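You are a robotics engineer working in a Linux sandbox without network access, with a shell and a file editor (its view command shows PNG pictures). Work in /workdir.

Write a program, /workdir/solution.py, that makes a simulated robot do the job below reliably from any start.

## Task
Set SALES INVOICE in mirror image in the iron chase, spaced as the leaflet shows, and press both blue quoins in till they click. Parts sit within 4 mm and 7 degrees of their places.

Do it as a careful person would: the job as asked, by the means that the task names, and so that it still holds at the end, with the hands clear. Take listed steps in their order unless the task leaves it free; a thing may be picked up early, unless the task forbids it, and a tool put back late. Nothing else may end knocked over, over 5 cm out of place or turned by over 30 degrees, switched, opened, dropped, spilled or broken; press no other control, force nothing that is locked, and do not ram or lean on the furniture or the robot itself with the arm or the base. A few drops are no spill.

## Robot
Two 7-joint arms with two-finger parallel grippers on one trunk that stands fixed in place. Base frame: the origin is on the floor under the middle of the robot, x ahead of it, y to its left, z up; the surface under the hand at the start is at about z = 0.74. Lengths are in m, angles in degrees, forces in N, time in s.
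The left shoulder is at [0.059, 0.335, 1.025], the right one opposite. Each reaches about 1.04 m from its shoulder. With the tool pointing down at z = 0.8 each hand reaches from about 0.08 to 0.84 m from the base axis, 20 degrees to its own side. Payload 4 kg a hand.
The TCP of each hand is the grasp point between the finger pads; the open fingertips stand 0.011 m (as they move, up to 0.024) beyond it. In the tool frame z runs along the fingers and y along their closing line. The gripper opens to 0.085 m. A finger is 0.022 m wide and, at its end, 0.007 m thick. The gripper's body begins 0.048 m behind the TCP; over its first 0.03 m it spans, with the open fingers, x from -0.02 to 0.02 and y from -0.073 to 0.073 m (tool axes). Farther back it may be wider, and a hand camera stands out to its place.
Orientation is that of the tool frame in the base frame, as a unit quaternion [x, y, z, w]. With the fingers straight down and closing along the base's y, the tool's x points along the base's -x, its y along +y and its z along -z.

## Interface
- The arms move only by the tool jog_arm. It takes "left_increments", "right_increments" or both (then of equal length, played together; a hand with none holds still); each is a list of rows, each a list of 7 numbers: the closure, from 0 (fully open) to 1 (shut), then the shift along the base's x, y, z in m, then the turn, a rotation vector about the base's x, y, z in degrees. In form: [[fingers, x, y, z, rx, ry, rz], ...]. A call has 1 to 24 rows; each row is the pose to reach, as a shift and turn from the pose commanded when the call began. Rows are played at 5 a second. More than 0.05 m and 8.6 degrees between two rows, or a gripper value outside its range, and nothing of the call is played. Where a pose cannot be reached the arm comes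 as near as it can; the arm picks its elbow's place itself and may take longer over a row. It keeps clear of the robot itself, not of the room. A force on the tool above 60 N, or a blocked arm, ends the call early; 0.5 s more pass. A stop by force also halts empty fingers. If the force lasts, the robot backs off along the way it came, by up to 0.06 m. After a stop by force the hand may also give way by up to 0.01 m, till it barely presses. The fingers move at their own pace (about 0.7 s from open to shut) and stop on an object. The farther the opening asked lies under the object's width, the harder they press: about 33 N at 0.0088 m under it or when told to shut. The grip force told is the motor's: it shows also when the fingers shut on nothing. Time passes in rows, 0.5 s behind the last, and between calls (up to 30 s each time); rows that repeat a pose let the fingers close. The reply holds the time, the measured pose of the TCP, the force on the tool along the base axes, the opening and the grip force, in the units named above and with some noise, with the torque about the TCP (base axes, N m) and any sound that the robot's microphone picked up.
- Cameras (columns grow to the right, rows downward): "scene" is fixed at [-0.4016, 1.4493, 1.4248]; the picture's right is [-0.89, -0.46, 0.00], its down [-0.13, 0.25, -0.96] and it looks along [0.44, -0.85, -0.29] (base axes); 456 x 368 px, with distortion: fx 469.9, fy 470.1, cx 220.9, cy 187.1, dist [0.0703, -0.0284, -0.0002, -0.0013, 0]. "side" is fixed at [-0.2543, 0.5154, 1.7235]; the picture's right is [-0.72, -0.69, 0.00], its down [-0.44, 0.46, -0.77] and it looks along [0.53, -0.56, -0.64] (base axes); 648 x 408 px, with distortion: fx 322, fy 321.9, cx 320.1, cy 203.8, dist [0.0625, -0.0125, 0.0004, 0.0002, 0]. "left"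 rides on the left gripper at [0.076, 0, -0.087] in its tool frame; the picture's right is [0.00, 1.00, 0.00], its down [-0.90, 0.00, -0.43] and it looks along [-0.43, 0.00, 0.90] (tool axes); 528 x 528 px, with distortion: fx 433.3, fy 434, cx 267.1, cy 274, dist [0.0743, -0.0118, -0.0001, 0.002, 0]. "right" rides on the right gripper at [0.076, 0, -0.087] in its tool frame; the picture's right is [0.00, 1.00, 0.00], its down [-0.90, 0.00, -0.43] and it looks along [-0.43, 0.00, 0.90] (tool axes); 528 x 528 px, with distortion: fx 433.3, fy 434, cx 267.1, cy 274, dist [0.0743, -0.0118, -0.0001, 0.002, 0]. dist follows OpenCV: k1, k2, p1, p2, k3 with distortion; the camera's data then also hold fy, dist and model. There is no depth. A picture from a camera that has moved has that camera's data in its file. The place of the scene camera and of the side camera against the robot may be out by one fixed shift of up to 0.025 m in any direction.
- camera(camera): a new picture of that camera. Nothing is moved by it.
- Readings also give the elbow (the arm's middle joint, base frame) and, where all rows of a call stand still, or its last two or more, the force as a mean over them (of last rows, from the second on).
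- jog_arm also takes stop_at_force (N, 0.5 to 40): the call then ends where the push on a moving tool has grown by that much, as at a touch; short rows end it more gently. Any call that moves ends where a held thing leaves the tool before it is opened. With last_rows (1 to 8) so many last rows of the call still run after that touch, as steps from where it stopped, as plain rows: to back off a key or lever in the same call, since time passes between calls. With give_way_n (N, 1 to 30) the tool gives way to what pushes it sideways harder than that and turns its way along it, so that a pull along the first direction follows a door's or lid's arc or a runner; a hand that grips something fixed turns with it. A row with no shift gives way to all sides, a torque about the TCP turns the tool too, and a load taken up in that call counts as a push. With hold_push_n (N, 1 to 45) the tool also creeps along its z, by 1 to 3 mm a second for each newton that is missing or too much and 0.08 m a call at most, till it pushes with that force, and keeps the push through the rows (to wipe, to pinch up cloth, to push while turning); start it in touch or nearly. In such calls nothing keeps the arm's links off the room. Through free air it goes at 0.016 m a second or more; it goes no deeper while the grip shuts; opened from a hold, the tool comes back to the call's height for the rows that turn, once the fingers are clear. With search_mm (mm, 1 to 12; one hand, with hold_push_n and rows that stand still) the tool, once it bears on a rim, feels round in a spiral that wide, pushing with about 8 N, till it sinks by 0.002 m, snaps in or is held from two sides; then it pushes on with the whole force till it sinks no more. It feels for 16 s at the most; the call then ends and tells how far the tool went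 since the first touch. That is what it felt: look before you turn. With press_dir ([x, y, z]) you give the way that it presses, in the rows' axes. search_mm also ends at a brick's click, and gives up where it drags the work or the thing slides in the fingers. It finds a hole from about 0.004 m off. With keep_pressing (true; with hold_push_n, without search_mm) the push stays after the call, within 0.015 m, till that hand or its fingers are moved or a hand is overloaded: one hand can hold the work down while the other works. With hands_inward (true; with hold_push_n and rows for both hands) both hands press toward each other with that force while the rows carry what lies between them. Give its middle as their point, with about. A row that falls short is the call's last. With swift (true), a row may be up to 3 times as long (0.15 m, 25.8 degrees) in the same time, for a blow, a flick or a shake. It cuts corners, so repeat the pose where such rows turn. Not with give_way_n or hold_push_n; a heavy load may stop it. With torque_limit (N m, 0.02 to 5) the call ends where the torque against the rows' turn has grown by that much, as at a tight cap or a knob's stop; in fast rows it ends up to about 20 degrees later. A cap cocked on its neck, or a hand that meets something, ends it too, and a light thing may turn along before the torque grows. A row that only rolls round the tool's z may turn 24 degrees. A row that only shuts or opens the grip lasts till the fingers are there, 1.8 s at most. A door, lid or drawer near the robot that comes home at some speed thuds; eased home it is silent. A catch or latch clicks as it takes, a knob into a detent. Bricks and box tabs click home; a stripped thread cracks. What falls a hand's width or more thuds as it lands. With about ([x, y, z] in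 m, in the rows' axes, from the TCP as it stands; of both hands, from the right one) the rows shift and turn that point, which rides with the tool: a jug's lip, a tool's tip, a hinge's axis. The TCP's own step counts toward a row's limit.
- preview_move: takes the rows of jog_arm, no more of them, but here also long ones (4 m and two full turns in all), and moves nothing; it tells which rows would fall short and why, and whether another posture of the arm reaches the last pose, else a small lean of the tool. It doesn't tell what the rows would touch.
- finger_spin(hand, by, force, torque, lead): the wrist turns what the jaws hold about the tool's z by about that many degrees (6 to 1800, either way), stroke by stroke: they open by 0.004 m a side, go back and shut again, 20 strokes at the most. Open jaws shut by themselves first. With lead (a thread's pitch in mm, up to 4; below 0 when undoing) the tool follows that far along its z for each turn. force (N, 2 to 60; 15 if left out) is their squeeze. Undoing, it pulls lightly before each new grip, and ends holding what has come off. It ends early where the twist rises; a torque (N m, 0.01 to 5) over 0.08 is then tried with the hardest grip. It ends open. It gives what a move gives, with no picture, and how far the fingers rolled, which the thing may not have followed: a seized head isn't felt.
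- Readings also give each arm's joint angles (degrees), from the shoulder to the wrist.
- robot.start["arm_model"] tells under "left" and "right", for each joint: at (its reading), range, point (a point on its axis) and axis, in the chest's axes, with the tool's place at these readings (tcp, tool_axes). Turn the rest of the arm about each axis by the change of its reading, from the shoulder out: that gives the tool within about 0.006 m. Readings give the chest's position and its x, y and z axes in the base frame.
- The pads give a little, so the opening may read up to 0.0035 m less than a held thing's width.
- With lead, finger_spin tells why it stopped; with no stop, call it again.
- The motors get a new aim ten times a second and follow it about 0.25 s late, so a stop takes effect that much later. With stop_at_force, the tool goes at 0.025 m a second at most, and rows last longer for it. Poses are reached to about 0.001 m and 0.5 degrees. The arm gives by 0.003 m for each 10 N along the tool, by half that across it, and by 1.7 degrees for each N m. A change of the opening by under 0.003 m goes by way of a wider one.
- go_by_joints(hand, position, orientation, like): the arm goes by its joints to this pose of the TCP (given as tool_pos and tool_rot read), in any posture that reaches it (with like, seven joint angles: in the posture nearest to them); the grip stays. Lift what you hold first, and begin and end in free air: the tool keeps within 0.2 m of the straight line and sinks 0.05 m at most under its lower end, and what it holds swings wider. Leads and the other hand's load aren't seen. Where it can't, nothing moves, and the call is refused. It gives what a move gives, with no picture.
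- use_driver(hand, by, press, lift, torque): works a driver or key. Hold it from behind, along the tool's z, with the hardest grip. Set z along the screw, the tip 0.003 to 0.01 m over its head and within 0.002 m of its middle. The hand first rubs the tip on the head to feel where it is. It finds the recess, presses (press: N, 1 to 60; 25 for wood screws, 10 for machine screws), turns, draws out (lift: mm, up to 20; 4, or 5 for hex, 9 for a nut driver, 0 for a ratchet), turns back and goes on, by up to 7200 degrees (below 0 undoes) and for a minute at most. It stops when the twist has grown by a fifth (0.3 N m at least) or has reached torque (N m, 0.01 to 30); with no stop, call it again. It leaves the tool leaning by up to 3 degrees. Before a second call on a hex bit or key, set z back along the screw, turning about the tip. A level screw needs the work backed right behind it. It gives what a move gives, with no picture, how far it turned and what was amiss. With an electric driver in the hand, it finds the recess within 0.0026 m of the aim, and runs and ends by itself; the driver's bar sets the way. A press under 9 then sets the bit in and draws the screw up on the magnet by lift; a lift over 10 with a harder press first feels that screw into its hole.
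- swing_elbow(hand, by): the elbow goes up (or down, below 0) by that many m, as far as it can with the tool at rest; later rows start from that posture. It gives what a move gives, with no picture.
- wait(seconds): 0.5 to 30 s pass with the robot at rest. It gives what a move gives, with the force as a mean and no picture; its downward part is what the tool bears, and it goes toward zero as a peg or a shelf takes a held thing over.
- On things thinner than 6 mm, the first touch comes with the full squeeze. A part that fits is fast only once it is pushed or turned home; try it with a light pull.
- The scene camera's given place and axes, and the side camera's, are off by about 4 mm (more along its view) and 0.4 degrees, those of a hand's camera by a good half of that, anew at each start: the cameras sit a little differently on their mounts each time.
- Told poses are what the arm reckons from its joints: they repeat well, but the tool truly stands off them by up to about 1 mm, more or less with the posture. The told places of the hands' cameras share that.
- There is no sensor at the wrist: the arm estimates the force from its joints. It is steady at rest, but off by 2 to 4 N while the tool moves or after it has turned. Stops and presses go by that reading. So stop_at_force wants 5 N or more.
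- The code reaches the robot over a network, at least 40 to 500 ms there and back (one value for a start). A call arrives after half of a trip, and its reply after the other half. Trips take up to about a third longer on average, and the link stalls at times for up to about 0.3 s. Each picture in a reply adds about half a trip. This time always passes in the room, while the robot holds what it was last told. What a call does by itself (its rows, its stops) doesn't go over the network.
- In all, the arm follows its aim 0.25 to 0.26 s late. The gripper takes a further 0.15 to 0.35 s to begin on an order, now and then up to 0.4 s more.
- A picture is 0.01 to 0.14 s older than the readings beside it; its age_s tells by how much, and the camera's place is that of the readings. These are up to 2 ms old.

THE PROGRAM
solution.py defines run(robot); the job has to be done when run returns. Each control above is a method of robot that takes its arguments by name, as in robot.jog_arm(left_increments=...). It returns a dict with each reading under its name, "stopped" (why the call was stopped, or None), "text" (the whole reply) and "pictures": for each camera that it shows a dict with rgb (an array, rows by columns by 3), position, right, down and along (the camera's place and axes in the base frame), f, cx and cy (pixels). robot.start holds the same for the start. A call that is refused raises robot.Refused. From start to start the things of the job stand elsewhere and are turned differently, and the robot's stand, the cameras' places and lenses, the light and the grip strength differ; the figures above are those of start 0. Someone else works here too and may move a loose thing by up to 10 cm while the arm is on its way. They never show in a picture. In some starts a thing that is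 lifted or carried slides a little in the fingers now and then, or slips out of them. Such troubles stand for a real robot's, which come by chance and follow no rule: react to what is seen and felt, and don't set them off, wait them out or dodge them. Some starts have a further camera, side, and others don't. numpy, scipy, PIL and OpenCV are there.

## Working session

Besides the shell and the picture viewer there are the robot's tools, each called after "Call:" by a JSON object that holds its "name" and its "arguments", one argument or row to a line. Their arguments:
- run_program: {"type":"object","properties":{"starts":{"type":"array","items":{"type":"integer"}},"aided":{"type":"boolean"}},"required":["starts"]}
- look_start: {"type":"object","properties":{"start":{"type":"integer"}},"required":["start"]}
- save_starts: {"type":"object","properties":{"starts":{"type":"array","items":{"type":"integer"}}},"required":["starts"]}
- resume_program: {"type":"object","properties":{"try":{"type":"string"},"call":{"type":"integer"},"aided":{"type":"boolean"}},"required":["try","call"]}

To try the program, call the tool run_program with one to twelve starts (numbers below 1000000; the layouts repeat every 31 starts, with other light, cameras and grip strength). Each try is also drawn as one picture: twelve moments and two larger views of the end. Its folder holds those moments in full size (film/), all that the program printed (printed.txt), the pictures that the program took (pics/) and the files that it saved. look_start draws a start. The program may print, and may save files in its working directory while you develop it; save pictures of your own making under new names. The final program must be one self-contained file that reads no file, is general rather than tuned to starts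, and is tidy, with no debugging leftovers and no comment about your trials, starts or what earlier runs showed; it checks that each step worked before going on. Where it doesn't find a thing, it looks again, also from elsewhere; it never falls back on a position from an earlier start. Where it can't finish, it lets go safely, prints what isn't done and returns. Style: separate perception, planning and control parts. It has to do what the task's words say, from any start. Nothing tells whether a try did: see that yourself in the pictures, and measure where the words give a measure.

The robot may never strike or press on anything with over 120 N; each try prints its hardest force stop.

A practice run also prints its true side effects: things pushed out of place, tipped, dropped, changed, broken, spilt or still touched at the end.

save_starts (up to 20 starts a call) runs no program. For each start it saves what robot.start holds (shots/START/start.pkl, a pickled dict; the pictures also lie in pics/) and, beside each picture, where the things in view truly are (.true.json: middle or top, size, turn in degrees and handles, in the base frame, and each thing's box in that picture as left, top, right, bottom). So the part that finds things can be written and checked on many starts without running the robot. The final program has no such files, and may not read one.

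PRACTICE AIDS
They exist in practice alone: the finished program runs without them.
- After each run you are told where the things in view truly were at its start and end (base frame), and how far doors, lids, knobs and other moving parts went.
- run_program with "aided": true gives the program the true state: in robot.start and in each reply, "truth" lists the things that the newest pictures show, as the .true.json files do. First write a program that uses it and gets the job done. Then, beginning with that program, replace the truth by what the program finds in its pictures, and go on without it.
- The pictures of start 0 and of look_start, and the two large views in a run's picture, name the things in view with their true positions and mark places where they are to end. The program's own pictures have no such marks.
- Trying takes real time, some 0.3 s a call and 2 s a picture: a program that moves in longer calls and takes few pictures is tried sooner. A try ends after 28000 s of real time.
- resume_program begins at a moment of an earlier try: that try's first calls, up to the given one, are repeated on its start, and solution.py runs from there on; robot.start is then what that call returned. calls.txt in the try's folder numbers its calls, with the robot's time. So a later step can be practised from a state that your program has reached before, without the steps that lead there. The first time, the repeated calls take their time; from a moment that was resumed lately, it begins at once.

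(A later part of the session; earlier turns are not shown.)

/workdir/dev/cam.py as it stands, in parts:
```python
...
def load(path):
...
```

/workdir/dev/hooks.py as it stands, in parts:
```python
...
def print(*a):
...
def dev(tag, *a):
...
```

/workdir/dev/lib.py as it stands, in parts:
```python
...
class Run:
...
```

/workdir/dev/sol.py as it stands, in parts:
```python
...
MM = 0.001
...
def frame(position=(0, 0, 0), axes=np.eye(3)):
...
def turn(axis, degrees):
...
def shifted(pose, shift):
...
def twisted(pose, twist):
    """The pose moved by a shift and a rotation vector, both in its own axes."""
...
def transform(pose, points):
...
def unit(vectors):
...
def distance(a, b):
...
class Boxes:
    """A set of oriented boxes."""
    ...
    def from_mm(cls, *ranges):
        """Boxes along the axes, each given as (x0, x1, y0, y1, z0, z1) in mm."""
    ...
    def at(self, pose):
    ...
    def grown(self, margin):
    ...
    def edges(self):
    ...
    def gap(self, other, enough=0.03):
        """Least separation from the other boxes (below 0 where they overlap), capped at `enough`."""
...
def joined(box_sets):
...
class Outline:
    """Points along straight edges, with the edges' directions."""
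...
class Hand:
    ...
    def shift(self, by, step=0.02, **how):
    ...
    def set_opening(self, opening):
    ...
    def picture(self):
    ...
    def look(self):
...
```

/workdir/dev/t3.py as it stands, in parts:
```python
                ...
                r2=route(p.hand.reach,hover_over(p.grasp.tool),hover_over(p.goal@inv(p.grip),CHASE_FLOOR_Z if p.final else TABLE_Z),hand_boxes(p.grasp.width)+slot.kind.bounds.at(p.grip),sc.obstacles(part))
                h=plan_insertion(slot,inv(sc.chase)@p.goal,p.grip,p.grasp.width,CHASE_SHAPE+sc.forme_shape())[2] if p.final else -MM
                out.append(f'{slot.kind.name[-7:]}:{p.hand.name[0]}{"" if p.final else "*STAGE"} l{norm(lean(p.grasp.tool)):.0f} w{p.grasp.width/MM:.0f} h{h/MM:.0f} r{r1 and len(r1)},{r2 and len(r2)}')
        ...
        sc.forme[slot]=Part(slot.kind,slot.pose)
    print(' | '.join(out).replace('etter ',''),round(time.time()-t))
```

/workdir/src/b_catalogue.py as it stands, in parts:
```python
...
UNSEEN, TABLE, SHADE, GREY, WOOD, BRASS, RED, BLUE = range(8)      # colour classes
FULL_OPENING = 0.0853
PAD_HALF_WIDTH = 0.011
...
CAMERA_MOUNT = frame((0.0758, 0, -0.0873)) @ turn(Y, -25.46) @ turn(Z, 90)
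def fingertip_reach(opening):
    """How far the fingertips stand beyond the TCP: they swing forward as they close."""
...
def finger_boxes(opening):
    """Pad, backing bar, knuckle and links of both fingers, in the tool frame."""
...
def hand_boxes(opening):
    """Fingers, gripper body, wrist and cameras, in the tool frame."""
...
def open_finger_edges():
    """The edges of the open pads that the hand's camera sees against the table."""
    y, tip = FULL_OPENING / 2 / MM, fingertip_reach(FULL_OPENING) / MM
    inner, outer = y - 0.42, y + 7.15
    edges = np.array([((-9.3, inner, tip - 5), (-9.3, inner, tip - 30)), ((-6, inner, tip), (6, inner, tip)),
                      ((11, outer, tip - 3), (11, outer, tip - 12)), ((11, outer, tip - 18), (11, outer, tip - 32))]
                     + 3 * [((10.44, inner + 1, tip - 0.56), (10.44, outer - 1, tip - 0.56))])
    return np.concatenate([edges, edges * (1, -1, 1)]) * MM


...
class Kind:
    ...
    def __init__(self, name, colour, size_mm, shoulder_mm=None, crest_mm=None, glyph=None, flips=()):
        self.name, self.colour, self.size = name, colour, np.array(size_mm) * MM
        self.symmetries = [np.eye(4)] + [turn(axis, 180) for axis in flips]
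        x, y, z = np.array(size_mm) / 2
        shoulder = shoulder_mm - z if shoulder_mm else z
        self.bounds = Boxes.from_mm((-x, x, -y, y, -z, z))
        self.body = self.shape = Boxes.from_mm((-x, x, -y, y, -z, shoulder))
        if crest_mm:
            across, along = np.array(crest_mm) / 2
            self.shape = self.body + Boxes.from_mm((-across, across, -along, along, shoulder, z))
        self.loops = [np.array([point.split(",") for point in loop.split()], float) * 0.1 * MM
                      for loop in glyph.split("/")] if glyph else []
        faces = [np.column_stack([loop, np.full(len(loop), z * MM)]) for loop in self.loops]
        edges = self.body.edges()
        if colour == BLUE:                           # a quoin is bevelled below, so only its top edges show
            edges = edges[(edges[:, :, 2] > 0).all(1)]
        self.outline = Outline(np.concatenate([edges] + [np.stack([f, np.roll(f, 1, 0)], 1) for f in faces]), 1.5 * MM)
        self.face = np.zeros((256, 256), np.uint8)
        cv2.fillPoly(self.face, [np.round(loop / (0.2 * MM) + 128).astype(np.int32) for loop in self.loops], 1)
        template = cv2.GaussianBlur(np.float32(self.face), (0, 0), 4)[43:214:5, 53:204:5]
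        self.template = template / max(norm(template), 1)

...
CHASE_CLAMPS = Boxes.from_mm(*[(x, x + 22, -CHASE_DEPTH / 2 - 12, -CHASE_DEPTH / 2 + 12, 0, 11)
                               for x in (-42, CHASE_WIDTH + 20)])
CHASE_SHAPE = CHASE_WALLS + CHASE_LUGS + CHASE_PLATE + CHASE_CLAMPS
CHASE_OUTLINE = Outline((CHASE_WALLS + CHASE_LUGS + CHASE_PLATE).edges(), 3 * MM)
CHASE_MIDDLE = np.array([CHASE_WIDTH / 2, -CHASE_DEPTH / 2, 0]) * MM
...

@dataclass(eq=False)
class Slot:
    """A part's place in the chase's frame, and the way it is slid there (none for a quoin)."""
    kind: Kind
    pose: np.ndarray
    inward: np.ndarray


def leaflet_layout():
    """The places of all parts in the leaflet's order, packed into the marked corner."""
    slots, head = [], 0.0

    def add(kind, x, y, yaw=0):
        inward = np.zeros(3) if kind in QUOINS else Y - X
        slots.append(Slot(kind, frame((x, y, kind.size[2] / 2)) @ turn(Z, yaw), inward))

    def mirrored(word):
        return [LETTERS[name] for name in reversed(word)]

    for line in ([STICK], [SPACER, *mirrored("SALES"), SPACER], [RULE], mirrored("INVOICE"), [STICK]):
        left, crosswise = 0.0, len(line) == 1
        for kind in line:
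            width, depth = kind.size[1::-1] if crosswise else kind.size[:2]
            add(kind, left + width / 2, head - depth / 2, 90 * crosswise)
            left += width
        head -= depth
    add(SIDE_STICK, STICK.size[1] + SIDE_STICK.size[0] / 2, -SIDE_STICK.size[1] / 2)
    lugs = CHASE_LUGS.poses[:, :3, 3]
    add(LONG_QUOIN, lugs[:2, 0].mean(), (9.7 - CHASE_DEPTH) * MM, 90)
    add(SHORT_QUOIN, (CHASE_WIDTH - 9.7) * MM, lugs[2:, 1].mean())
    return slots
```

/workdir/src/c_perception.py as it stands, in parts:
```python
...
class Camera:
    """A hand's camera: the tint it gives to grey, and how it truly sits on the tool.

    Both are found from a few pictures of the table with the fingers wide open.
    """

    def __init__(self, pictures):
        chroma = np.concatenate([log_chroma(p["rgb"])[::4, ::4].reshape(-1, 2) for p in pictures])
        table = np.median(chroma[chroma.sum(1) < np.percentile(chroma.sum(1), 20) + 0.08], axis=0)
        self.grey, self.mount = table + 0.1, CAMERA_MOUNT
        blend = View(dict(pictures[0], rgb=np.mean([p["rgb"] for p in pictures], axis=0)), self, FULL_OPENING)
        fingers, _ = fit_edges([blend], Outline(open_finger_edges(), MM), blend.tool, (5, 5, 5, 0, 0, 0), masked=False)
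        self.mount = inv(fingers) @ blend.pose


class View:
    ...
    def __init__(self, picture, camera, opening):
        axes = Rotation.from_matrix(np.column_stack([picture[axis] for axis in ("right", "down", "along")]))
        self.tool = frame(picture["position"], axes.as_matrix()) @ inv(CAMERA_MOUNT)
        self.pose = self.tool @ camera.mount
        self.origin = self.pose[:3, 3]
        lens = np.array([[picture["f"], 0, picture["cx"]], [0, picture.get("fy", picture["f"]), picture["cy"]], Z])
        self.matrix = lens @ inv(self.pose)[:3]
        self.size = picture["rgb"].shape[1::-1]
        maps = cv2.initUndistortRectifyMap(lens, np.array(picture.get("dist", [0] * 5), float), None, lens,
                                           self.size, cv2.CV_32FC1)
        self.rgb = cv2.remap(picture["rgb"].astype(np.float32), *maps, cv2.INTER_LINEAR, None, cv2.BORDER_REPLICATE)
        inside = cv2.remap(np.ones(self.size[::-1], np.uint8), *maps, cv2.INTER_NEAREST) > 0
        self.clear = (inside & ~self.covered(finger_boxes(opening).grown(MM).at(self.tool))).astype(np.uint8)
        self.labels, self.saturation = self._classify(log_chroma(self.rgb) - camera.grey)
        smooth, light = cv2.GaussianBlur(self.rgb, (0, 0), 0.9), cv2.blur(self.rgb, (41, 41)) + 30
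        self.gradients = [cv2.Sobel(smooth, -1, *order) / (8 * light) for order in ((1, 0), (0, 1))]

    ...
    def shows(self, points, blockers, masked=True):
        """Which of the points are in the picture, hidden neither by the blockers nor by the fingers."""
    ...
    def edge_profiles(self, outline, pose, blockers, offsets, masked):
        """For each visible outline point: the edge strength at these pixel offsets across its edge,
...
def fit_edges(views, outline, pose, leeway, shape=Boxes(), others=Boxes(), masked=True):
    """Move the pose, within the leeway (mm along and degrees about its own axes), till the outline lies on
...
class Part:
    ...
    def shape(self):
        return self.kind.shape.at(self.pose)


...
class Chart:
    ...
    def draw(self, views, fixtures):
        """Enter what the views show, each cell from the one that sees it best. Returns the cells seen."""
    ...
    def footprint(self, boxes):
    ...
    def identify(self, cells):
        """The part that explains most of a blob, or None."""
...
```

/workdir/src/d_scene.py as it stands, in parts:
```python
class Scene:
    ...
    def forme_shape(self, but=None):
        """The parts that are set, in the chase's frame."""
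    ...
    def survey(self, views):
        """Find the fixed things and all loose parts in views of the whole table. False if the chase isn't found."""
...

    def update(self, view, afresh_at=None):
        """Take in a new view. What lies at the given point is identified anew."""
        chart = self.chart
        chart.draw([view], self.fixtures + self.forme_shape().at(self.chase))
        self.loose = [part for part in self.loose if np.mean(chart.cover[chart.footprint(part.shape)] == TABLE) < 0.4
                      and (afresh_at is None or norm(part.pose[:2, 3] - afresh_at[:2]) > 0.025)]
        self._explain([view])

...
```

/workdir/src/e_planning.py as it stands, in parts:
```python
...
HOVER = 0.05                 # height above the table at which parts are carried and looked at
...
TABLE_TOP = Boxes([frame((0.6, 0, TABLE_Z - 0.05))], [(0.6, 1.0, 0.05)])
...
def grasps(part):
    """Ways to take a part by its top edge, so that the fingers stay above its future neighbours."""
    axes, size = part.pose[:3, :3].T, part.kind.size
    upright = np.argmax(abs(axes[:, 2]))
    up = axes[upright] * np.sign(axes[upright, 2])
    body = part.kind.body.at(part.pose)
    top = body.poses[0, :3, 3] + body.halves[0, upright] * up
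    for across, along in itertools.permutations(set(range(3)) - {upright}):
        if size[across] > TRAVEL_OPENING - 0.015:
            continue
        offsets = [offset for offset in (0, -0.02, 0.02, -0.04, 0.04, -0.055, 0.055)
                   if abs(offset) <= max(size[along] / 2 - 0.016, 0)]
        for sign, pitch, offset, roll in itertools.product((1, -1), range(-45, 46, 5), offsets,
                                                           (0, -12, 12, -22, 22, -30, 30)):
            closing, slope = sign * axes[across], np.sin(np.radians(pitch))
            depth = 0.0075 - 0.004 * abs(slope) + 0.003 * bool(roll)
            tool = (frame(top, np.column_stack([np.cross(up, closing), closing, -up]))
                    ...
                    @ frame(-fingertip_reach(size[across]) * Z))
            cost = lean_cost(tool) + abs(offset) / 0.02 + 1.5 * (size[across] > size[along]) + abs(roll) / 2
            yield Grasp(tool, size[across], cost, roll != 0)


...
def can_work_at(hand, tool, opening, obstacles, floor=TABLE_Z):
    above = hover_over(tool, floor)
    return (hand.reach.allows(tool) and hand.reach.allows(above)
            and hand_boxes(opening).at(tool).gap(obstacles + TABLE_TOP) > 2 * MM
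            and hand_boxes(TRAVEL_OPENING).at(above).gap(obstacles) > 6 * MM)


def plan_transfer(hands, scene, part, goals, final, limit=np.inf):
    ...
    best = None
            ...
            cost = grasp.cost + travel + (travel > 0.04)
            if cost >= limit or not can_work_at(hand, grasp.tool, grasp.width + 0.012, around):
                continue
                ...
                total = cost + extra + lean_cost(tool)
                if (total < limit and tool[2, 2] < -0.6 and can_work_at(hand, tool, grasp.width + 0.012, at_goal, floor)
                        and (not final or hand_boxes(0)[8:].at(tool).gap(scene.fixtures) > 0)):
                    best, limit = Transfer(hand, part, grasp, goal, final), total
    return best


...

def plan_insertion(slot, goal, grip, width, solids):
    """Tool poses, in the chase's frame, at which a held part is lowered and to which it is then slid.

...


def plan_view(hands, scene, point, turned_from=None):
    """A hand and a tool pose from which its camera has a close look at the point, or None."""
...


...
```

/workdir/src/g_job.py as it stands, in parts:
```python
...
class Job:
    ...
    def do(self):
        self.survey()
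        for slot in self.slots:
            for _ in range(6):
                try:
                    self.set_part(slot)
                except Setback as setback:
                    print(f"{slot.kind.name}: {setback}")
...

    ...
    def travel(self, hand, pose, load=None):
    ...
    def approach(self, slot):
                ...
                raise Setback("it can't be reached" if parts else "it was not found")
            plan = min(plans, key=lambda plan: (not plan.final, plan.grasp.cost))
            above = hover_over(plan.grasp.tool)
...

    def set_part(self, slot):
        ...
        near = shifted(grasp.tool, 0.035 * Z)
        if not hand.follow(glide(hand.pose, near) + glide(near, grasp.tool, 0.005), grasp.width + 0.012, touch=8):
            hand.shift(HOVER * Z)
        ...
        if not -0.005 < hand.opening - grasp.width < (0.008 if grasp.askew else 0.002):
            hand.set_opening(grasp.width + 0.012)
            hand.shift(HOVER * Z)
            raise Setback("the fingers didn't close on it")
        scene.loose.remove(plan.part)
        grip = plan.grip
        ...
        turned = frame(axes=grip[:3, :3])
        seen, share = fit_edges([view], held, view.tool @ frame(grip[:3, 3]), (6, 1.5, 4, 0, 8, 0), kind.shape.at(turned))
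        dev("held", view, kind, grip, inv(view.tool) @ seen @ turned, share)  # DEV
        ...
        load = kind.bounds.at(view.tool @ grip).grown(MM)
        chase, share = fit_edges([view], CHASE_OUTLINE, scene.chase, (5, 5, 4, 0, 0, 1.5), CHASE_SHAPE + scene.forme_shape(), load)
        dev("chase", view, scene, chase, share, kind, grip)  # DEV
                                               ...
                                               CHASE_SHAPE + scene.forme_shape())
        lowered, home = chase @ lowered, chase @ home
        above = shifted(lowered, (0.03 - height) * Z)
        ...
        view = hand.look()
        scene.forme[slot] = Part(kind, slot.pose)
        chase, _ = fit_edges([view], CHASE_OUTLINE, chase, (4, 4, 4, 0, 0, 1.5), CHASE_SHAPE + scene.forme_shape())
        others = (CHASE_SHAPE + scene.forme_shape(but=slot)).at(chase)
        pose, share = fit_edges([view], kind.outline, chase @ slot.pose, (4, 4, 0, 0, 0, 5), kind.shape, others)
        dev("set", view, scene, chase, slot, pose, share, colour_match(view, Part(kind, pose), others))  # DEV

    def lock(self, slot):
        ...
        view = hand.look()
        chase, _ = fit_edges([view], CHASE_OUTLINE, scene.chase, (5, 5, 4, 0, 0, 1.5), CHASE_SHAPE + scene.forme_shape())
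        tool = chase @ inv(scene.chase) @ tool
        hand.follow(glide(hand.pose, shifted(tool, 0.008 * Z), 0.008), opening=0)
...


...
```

```bash
cd /workdir && for s in 0 1 2 12; do echo start $s; grep -h "held \[" runs/008_start$s/log.txt | tr -d '[]' | awk '{printf "(%.1f %.1f %.0f)", $2,$4,$6} END{print ""}'; done; grep -B4 -A1 "slipped" runs/008_start1/log.txt | cut -c1-250; python - <<'EOF'
import pickle,numpy as np
L=pickle.load(open('/workdir/runs/008_start1/log.pkl','rb'))
for n,(name,kw,r) in enumerate(L['calls'],1):
    if r.get('stopped') and 'force' not in r['stopped']:
        print(n,r['stopped'],[l for l in r['text'].split('\n') if 'heard' in l])
        old=L['calls'][n-3][2]['truth']
        for k in (n-2,n-1,n,n+1):
            rr=L['calls'][k][2]; print('  ',k+1,rr.get('left_tool_pos'),rr.get('right_tool_pos'),[(t['name'],t['centre'],t['yaw'],t['tilt']) for t in rr['truth'] if t not in old][:3])
EOF
```

```text
start 0
(0.2 0.1 -0)(-1.6 2.4 -1)(-1.4 1.1 0)(-0.7 0.8 -0)(-1.0 2.2 1)(-1.0 2.8 -1)(-1.1 1.7 -1)(-0.3 0.4 -0)(-7.2 2.3 -1)(-1.1 1.6 0)(-2.1 4.5 -1)(-2.5 3.4 -0)(-1.5 3.0 -1)(-0.9 2.1 0)(-1.6 0.4 -2)
start 1
(-0.1 1.1 -0)(-0.4 1.8 -1)(-0.9 1.7 -1)(-0.3 0.1 -1)(-1.2 1.4 -2)(-1.2 1.4 -2)(-0.1 1.2 -2)(-1.5 2.5 -1)(0.3 1.8 -0)(-1.5 1.8 -0)(-1.1 1.6 -1)(-1.9 3.2 -0)(-1.4 1.7 -1)(-0.7 1.7 -0)(-1.0 2.1 -3)(-1.5 1.5 -1)(-0.0 0.8 -0)(-0.3 1.0 0)(-0.3 1.0 -0)(0.0 0.8 -1)
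start 2
(0.1 0.7 -1)(-0.5 1.4 -1)(-0.7 0.0 -1)(0.1 -0.1 -1)(-1.0 0.6 1)(-0.1 0.4 -1)(2.1 -2.7 1)(-0.0 0.3 -1)(-0.8 -0.2 -2)(0.5 0.9 -1)(-1.0 1.0 -0)(-0.6 0.2 -1)(-0.5 0.4 -1)(0.1 -0.4 -1)(0.0 0.2 -1)(-0.5 0.5 -1)(0.1 -0.1 -1)(-0.3 1.2 -1)(-0.0 0.5 -0)(-0.8 1.4 -1)(-0.8 -0.2 -4)
start 12
(0.1 -0.2 -1)(-0.2 0.5 -0)(-1.1 1.6 -0)(-1.0 0.8 1)(-1.4 1.2 -4)(-0.7 1.6 0)(-1.1 0.8 -0)(-1.3 2.6 -0)(-0.5 2.1 -1)(-1.6 1.2 -0)(-1.0 1.3 -2)(-0.6 0.7 -2)(-0.5 -0.1 -1)(-0.5 0.7 0)(-1.0 0.6 -1)(-0.9 0.5 -1)(-0.5 1.5 -0)(-0.7 0.8 0)(-0.4 0.2 1)(-1.0 0.7 0)
   set [-0.1 -0.8  0.   0.   0.   0.2] 0.97 1.0
== 1 lead spacer right final=True at [ 508.9 -380.4  749.3] yaw 162.0 head 72 lean [ 0. -0.  0.] w 19.4 cost 0.0 call 34 t 63.6
   grip 18.9 d -0.5 err [-0.9 -0.4 -0.2  0.   0.2  0.2] F [-0.3 -0.4 -0.1]
   ! 38 jog_arm stopped in row 1 (right hand): the held thing left the tool; the commanded pose is now the measured one
PRINT lead spacer: it slipped out of the fingers
== 1 lead spacer right final=True at [ 554.3 -282.5  749.3] yaw 18.6 head 109 lean [ 0. -0.  0.] w 19.4 cost 0.0 call 42 t 77.6
--
   set [ 3.2 -1.4  0.   0.   0.   0.1] 0.79 0.86
== 11 letter I left final=True at [391.9  61.4 751.6] yaw 0.5 head 90 lean [ 0. -0.  0.] w 13.3 cost 0.0 call 203 t 417.6
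   grip 13.1 d -0.2 err [-0.4  0.1  0.6 -0.3  0.2 -0.2] F [-1.3  1.4 -1.3]
   ! 207 jog_arm stopped in row 10 (left hand): the held thing left the tool; the commanded pose is now the measured one
PRINT letter I: it slipped out of the fingers
== 11 letter I left final=True at [702.5 263.7 751.6] yaw 118.0 head 28 lean [ 0. -0.  0.] w 13.3 cost 0.0 call 213 t 438.7
38 stopped in row 1 (right hand): the held thing left the tool; the commanded pose is now the measured one []
   37 [0.4598, 0.4958, 0.9002] [0.5084, -0.3804, 0.8246] [('lead spacer', [0.513, -0.381, 0.749], -11.0, 0)]
   38 [0.4597, 0.4959, 0.9003] [0.5085, -0.3799, 0.8251] [('lead spacer', [0.513, -0.381, 0.749], -11.0, 0)]
   39 [0.4598, 0.4957, 0.9003] [0.508, -0.3804, 0.885] [('lead spacer', [0.513, -0.381, 0.749], -11.0, 0)]
   40 None None [('lead spacer', [0.513, -0.381, 0.749], -11.0, 0)]
207 stopped in row 10 (left hand): the held thing left the tool; the commanded pose is now the measured one []
   206 [0.3924, 0.0625, 0.8286] [0.459, -0.4952, 0.8988] [('letter i block', [0.392, 0.064, 0.802], -179.0, 1)]
   207 [0.5604, -0.0061, 0.8286] [0.4589, -0.4953, 0.8988] [('letter i block', [0.474, 0.03, 0.752], 147.0, 0)]
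   208 [0.5592, -0.0064, 0.8883] [0.459, -0.4952, 0.8989] [('letter i block', [0.474, 0.03, 0.752], 147.0, 0)]
   209 None None [('letter i block', [0.474, 0.03, 0.752], 147.0, 0)]
```

```bash
cd /workdir && python - <<'EOF'
def sub(p,*pairs):
    s=open(p).read()
    for a,b in pairs:
        if isinstance(a,tuple):
            i=s.index(a[0]); j=s.index(a[1],i) if a[1] else len(s); s=s[:i]+b+s[j:]
        else:
            assert a in s,(p,a); s=s.replace(a,b)
    open(p,'w').write(s)
open('dev/ed.py','w').write('''def sub(p,*pairs):
    s=open(p).read()
    for a,b in pairs:
        if isinstance(a,tuple):
            i=s.index(a[0]); j=s.index(a[1],i) if a[1] else len(s); s=s[:i]+b+s[j:]
        else:
            assert a in s,(p,a); s=s.replace(a,b)
    open(p,'w').write(s)
''')
sub('src/b_catalogue.py',
 ("fingertip_reach(FULL_OPENING) / MM\n    inner","fingertip_reach(FULL_OPENING) / MM - 0.9\n    inner"),
 ("""        self.loops = [np""","""        self.solid = self.bounds if glyph else self.shape          # `shape` hides things, `solid` is in the way
        self.loops = [np"""))
sub('src/c_perception.py',
 ("""        return self.kind.shape.at(self.pose)
""","""        return self.kind.solid.at(self.pose)
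"""),
 ("""    pose: np.ndarray

    @property""","""    pose: np.ndarray
    certainty: float = 1.0

    @property"""),
 ("        self.grey, self.mount = table + 0.1, CAMERA_MOUNT\n","        self.grey, self.mount, self.offset = table + 0.1, CAMERA_MOUNT, np.zeros(3)\n"),
 ('frame(picture["position"], axes','frame(picture["position"] + camera.offset, axes'),
 ("""    Both are found from a few pictures of the table with the fingers wide open.
""","""    Both are found from a few pictures of the table with the fingers wide open. `offset` is what the arm's
    own reckoning is out by; it is learnt from looks at the chase.
"""))
sub('src/d_scene.py',
 (("    def update(",None),'''    def register(self, view, camera, hidden=Boxes(), trust=0.3):
        """The chase's pose as this view has it. Part of the difference goes into the camera's offset."""
        shape = CHASE_SHAPE + self.forme_shape().grown(MM)
        seen, share = fit_edges([view], CHASE_OUTLINE, self.chase, (5, 5, 5, 0, 0, 1.5), shape, hidden)
        if share < 0.5:
            return self.chase
        error = transform(seen, CHASE_MIDDLE) - transform(self.chase, CHASE_MIDDLE)
        camera.offset = camera.offset - trust * error
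        return fit_edges([view], CHASE_OUTLINE, shifted(seen, (trust - 1) * error[2] * Z), (2, 2, 0, 0, 0, 0.5),
                         shape, hidden)[0]

    def update(self, view, afresh_at=None):
        """Take in a new view. What lies at the given point is identified anew."""
        chart = self.chart
        chart.draw([view], self.fixtures + self.forme_shape().at(self.chase))
        self.loose = [part for part in self.loose if np.mean(chart.cover[chart.footprint(part.shape)] == TABLE) < 0.4
                      and (afresh_at is None or norm(part.pose[:2, 3] - afresh_at[:2]) > 0.025)]
        self._explain([view])

    def take_away(self, part):
        self.loose.remove(part)
        self.chart.cover[self.chart.footprint(part.shape.grown(8 * MM))] = TABLE

    def _explain(self, views):
        """Name the blobs of the chart that no known part accounts for; the rest stay as unknown things."""
        chart = self.chart
        for _ in range(3):
            known = chart.footprint(joined(part.shape for part in self.loose).grown(5 * MM))
            blobs = chart.blobs((chart.cover >= GREY) & self.area & ~known)
            parts = [confirmed(chart.identify(cells), views) for cells in blobs]
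            self.loose += filter(None, parts)
            if not any(parts):
                break
        rectangles = [cv2.minAreaRect(cells) for cells, part in zip(blobs, parts) if not part]
        self.unknown = Boxes([chart.pose(middle, yaw, 0.015) for middle, _, yaw in rectangles],
                             [(a * MM / 2, b * MM / 2, 0.015) for _, (a, b), _ in rectangles])


def confirmed(part, views):
    """The part as the edges in the best view of it place it; None if they don't bear it out."""
    if part is None:
        return None
    corners = part.kind.bounds.at(part.pose).corners()[0]
    view = max(views, key=lambda view: view.shows(corners, Boxes()).sum() - distance(view.pose, part.pose))
    pose, share = fit_edges([view], part.kind.outline, part.pose, (4, 4, 0, 0, 0, 6), part.kind.shape)
    return Part(part.kind, pose, share) if share > 0.5 else None


'''))
sub('src/e_planning.py',
 (("@dataclass\nclass Grasp","@dataclass\nclass Transfer"),'''@dataclass
class Grasp:
    tool: np.ndarray
    width: float
    opening: float           # of the fingers on their way down
    cost: float
    askew: bool              # the pads don't meet the part's sides squarely, so it must be put down again


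def lean_cost(degrees):
    return degrees / 12 + min(degrees, 35) ** 3 / 10000


def grasps(part):
    """Ways to take a part by its top edge, so that the fingers stay above its future neighbours; best first."""
    axes, size = part.pose[:3, :3].T, part.kind.size
    upright = np.argmax(abs(axes[:, 2]))
    up = axes[upright] * np.sign(axes[upright, 2])
    body = part.kind.body.at(part.pose)
    top = body.poses[0, :3, 3] + body.halves[0, upright] * up
    options = [(lean_cost(np.hypot(pitch, roll)) + abs(roll) / 2 + abs(offset) / 0.02 + 1.5 * (size[across] > size[along])
                + tightness, across, sign, pitch, roll, offset, depth, room)
               for across, along in itertools.permutations(set(range(3)) - {upright}) if size[across] < 0.07
               for offset in (0, -0.004, 0.004, -0.014, 0.014, -0.028, 0.028, -0.042, 0.042, -0.058, 0.058)
               if abs(offset) <= max(size[along] / 2 - 0.012, 0)
               for sign in (1, -1) for pitch in range(-55, 56, 5) for roll in (0, -10, 10, -18, 18, -25, 25, -32, 32)
               for depth, room, tightness in ((7, 6, 0), (7, 3.5, 2), (5, 3.5, 4))]
    for cost, across, sign, pitch, roll, offset, depth, room in sorted(options):
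        closing, slope, width = sign * axes[across], np.sin(np.radians(pitch)), size[across]
        depth = depth * MM - 0.004 * abs(slope) + width / 2 * np.sin(np.radians(abs(roll)))
        tool = (frame(top, np.column_stack([np.cross(up, closing), closing, -up]))
                @ frame((offset + PAD_HALF_WIDTH * slope, 0, depth)) @ turn(X, roll) @ turn(Y, pitch)
                @ frame(-fingertip_reach(width) * Z))
        yield Grasp(tool, width, width + 2 * room * MM, cost, roll != 0)


'''),
 ("grasp.tool, grasp.width + 0.012, around","grasp.tool, grasp.opening, around"),
 ("lean_cost(tool)","lean_cost(np.degrees(np.arccos(np.clip(-tool[2, 2], -1, 1))))"),
 (("                if (total < limit and tool","                    best, limit"),"""                if total < limit and tool[2, 2] < -0.55 and can_work_at(hand, tool, grasp.opening, at_goal, floor):
"""),
 (".gap(obstacles + TABLE_TOP) > 2 * MM",".gap(obstacles + TABLE_TOP) > 1.5 * MM"),
 (("def plan_insertion","def plan_view"),'''def plan_insertion(slot, goal, grip, width, solids, packed):
    """Tool poses, in the chase's frame, at which a held part is lowered and to which it is then slid.

    It goes down beside its neighbours till the fingertips are just above them, and is pressed against
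    those that it overlaps in height. From any others it keeps a little distance. `solids` are the chase
    and the parts as they stand, `packed` the same as they should stand.
    """
    tool, ways = goal @ inv(grip), np.diag(slot.inward)[:2]
    asides = [-MM * np.array(steps) @ ways for steps in sorted(itertools.product(range(3, 13), repeat=2), key=sum)]
    aside = max(asides, key=lambda by: slot.kind.body.at(shifted(goal, by + 0.008 * Z)).gap(solids, enough=2.5 * MM))
    hand = hand_boxes(width + 0.004) + finger_boxes(width - 0.004)
    sweep = hand.at(shifted(tool, aside)) + hand.at(shifted(tool, 0.002 * slot.inward))
    height = next((h for h in np.arange(1, 25, 0.25) * MM if sweep.at(frame(h * Z)).gap(solids) > 1.4 * MM), 0.025)
    home = shifted(tool, height * Z)
    for way in ways:
        probe = slot.kind.body.grown(-2 * MM).at(shifted(goal, height * Z + 0.005 * way))
        home = shifted(home, way * (1.0 if probe.gap(packed) < 0 else -1.3) * MM)
    return shifted(tool, height * Z + aside), home, height


'''))
sub('src/g_job.py',
 ("""        self.survey()
        for slot in self.slots:""","""        self.survey()
        for hand in self.hands:
            self.travel(*plan_view([hand], self.scene, transform(self.scene.chase, CHASE_MIDDLE)))
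            self.scene.register(hand.look(), hand.camera, trust=1)
            dev("offset", hand.camera.offset / MM)  # DEV
        for slot in self.slots:"""),
 ("key=lambda plan: (not plan.final, plan.grasp.cost))","key=lambda plan: (plan.part.certainty < 0.65, not plan.final, plan.grasp.cost))"),
 ("0.005), grasp.width + 0.012, touch=8)","0.005), grasp.opening, touch=8)"),
 ("""            hand.set_opening(grasp.width + 0.012)
            hand.shift(HOVER * Z)
            raise""","""            hand.set_opening(grasp.opening)
            hand.shift(HOVER * Z)
            hand.shift(0.1 * Z, opening=FULL_OPENING)
            scene.update(hand.look(), afresh_at=plan.part.pose[:3, 3])
            raise"""),
 ("scene.loose.remove(plan.part)","scene.take_away(plan.part)"),
 ("(6, 1.5, 4, 0, 8, 0)","(9, 1, 5, 0, 12, 0)"),
 (("        chase, share = fit_edges([view], CHASE_OUTLINE, scene.chase","        lowered, home = chase"),'''        chase = scene.register(view, hand.camera, load)
        dev("chase", view, scene, chase, 1, kind, grip)  # DEV
        lowered, home, height = plan_insertion(slot, inv(scene.chase) @ plan.goal, grip, grasp.width,
                                               CHASE_SHAPE + scene.forme_shape(),
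                                               CHASE_SHAPE + joined(s.kind.solid.at(s.pose) for s in scene.forme))
'''),
 (("        scene.forme[slot] = Part(kind, slot.pose)","        others ="),'''        chase = scene.register(view, hand.camera, kind.bounds.at(chase @ slot.pose).grown(2 * MM))
'''),
 ("""        dev("set", view""","""        scene.forme[slot] = Part(kind, inv(chase) @ pose)
        dev("set", view"""),
 ("others = (CHASE_SHAPE + scene.forme_shape(but=slot)).at(chase)","others = (CHASE_SHAPE + scene.forme_shape(but=slot).grown(-MM)).at(chase)"),
 (("        chase, _ = fit_edges([view], CHASE_OUTLINE, scene.chase","        tool = chase @"),"        chase = scene.register(view, hand.camera)\n"))
sub('dev/t3.py',("CHASE_SHAPE+sc.forme_shape())[2]","*[CHASE_SHAPE+sc.forme_shape()]*2)[2]"),("print(' | '.join(out)","print(' | '.join(o for o in out if 'STAGE' in o or 'ON' in o.upper())"))
EOF
python dev/t3.py 3 9 12 4 7 10; cat > dev/t8.py <<'EOF'
from lib import *
from scipy.optimize import least_squares
# bundle fit of the chase's dimensions
SL=leaflet_layout()
def model(g):
    W,D,t,h,ms,mh,th,a1,a2,b1,b2,lw,ld=g
    return Boxes.from_mm((-t,0,-D-t,t,0,h),(W,W+t,-D-t,t,0,h),(0,W,0,t,0,h),(0,W,-D-t,-D,0,h),*[(x,x+lw,-D,ld-D,0,h) for x in(a1,a2)],*[(W-ld,W,y-lw,y,0,h) for y in(b1,b2)],(-ms,W+ms,-D-mh,mh,-th,0))
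g=np.array([186.4,135.7,20,15,46,27,12,21.3,121.3,-19.6,-89.6,8,12])
E=model(g).edges(); cnt=np.maximum(3,(norm(E[:,1]-E[:,0],axis=1)/0.004).astype(int)); idx=np.repeat(np.arange(len(E)),cnt); sh=np.concatenate([np.arange(1,n+1)/(n+1) for n in cnt])[:,None]
def pts(g): E=model(g).edges()[idx]; return E[:,0]+sh*(E[:,1]-E[:,0])
dP=np.stack([(pts(g+d*.01)-pts(g))*100 for d in np.eye(len(g))],-1)
o=Outline.__new__(Outline); o.tangents=unit(E[idx,1]-E[idx,0])
V=[]
for name in sys.argv[1:]:
    r=Run(name)
    for e in r.L['events']:
        if e[0]=='set' and e[3]<5: V.append([r.view(e[1]),e[2],joined(s.kind.bounds.at(s.pose) for s in SL[:e[3]+1]).grown(2*MM)])
    for n in [k for k,c in enumerate(r.L['calls'],1) if c[0]=='camera'][:12]:
        v=r.view(n)
        if v.shows(transform(r.L['chase'],CHASE_OUTLINE.points),Boxes()).mean()>0.6: V.append([v,fit_edges([v],CHASE_OUTLINE,r.L['chase'],(5,5,5,0,0,1),CHASE_SHAPE)[0],Boxes()])
print(len(V)); off=np.arange(-2,2.01,0.1)
for it in range(6):
    o.points=pts(g); A=[];b=[];keep=[]
    for item in V:
        v,c,bl=item; B=(model(g)+bl+CHASE_CLAMPS).at(c); seen=v.shows(transform(c,o.points),B); P,J=v.edge_profiles(o,c,B,off,True)
        k=P.argmax(1); ok=(k>0)&(k<len(off)-1)&(P.max(1)>0.17); d=off[k][ok]; w=1/np.sqrt(1+(d/0.6)**2); J=J[ok]*w[:,None]; d=d*w
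        G=np.einsum('ni,nij->nj',J[:,:3],dP[seen][ok]); Ji=np.linalg.pinv(J); A.append(G-J@Ji@G); b.append(d-J@Ji@d); keep.append((Ji,G,d))
    A=np.vstack(A+[np.eye(len(g))*0.5,np.eye(len(g))[[4]]*1000]); b=np.concatenate(b+[np.zeros(len(g)+1)]); A[-1]=np.eye(len(g))[0]*1000; b[-1]=(186-g[0])*1000
    dg=np.linalg.lstsq(A,b,rcond=None)[0]; g=g+dg
    for item,(Ji,G,d) in zip(V,keep): item[1]=twisted(item[1],Ji@(d-G@dg))
print(g.round(2),np.std(b).round(2))
H=np.array([(v.origin[2]-.752,transform(c,CHASE_MIDDLE)[2]-.752) for v,c,_ in V])/MM; print(H[H[:,0]<250].mean(0),H[H[:,0]>250].mean(0))
EOF
python dev/t8.py 008_start0 008_start1 008_start2 008_start12
```

```text
start 3 True 4.3 missing {} extra {} unknown 1 262
ss rule:r*STAGE l21 w13 h-1 r25,28 | C:l*STAGE l15 w23 h-1 r13,19 | I:l*STAGE l0 w13 h-1 r7,15 | g quoin:r*STAGE l18 w18 h-1 r25,26 16
start 9 True 4.4 missing {'letter C': 1} extra {} unknown 2 265
L:l*STAGE l10 w18 h-1 r13,23 | S:l*STAGE l0 w22 h-1 r10,19 | g stick:NONE | e stick:r*STAGE l22 w17 h-1 r29,20 20
start 12 True 4.4 missing {'lead spacer': 1, 'letter L': 1} extra {} unknown 2 285
N:r*STAGE l15 w28 h-1 r14,25 8
start 4 True 4.7 missing {'letter A': 1} extra {} unknown 2 190
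 8
start 7 True 4.6 missing {'letter L': 1, 'letter O': 1} extra {'letter I': 1, 'letter A': 1} unknown 0 218
A:l*STAGE l5 w27 h-1 r11,21 8
start 10 True 4.2 missing {} extra {} unknown 1 207
 8Traceback (most recent call last):
  File "/workdir/dev/t8.py", line 17, in <module>
    if e[0]=='set' and e[3]<5: V.append([r.view(e[1]),e[2],joined(s.kind.bounds.at(s.pose) for s in SL[:e[3]+1]).grown(2*MM)])
                                         ~~~~~~^^^^^^
  File "/workdir/dev/lib.py", line 41, in view
    def view(s,n): return View(s.pic(n),s.cams[s.hand(n)],s.reading(n)[s.hand(n)+'_opening'])
                          ~~~~^^^^^^^^^^^^^^^^^^^^^^^^^^^^^^^^^^^^^^^^^^^^^^^^^^^^^^^^^^^^^^^
  File "/workdir/dev/sol.py", line 334, in __init__
    self.tool = frame(picture["position"] + camera.offset, axes.as_matrix()) @ inv(CAMERA_MOUNT)
                                            ^^^^^^^^^^^^^
AttributeError: 'Camera' object has no attribute 'offset'
```

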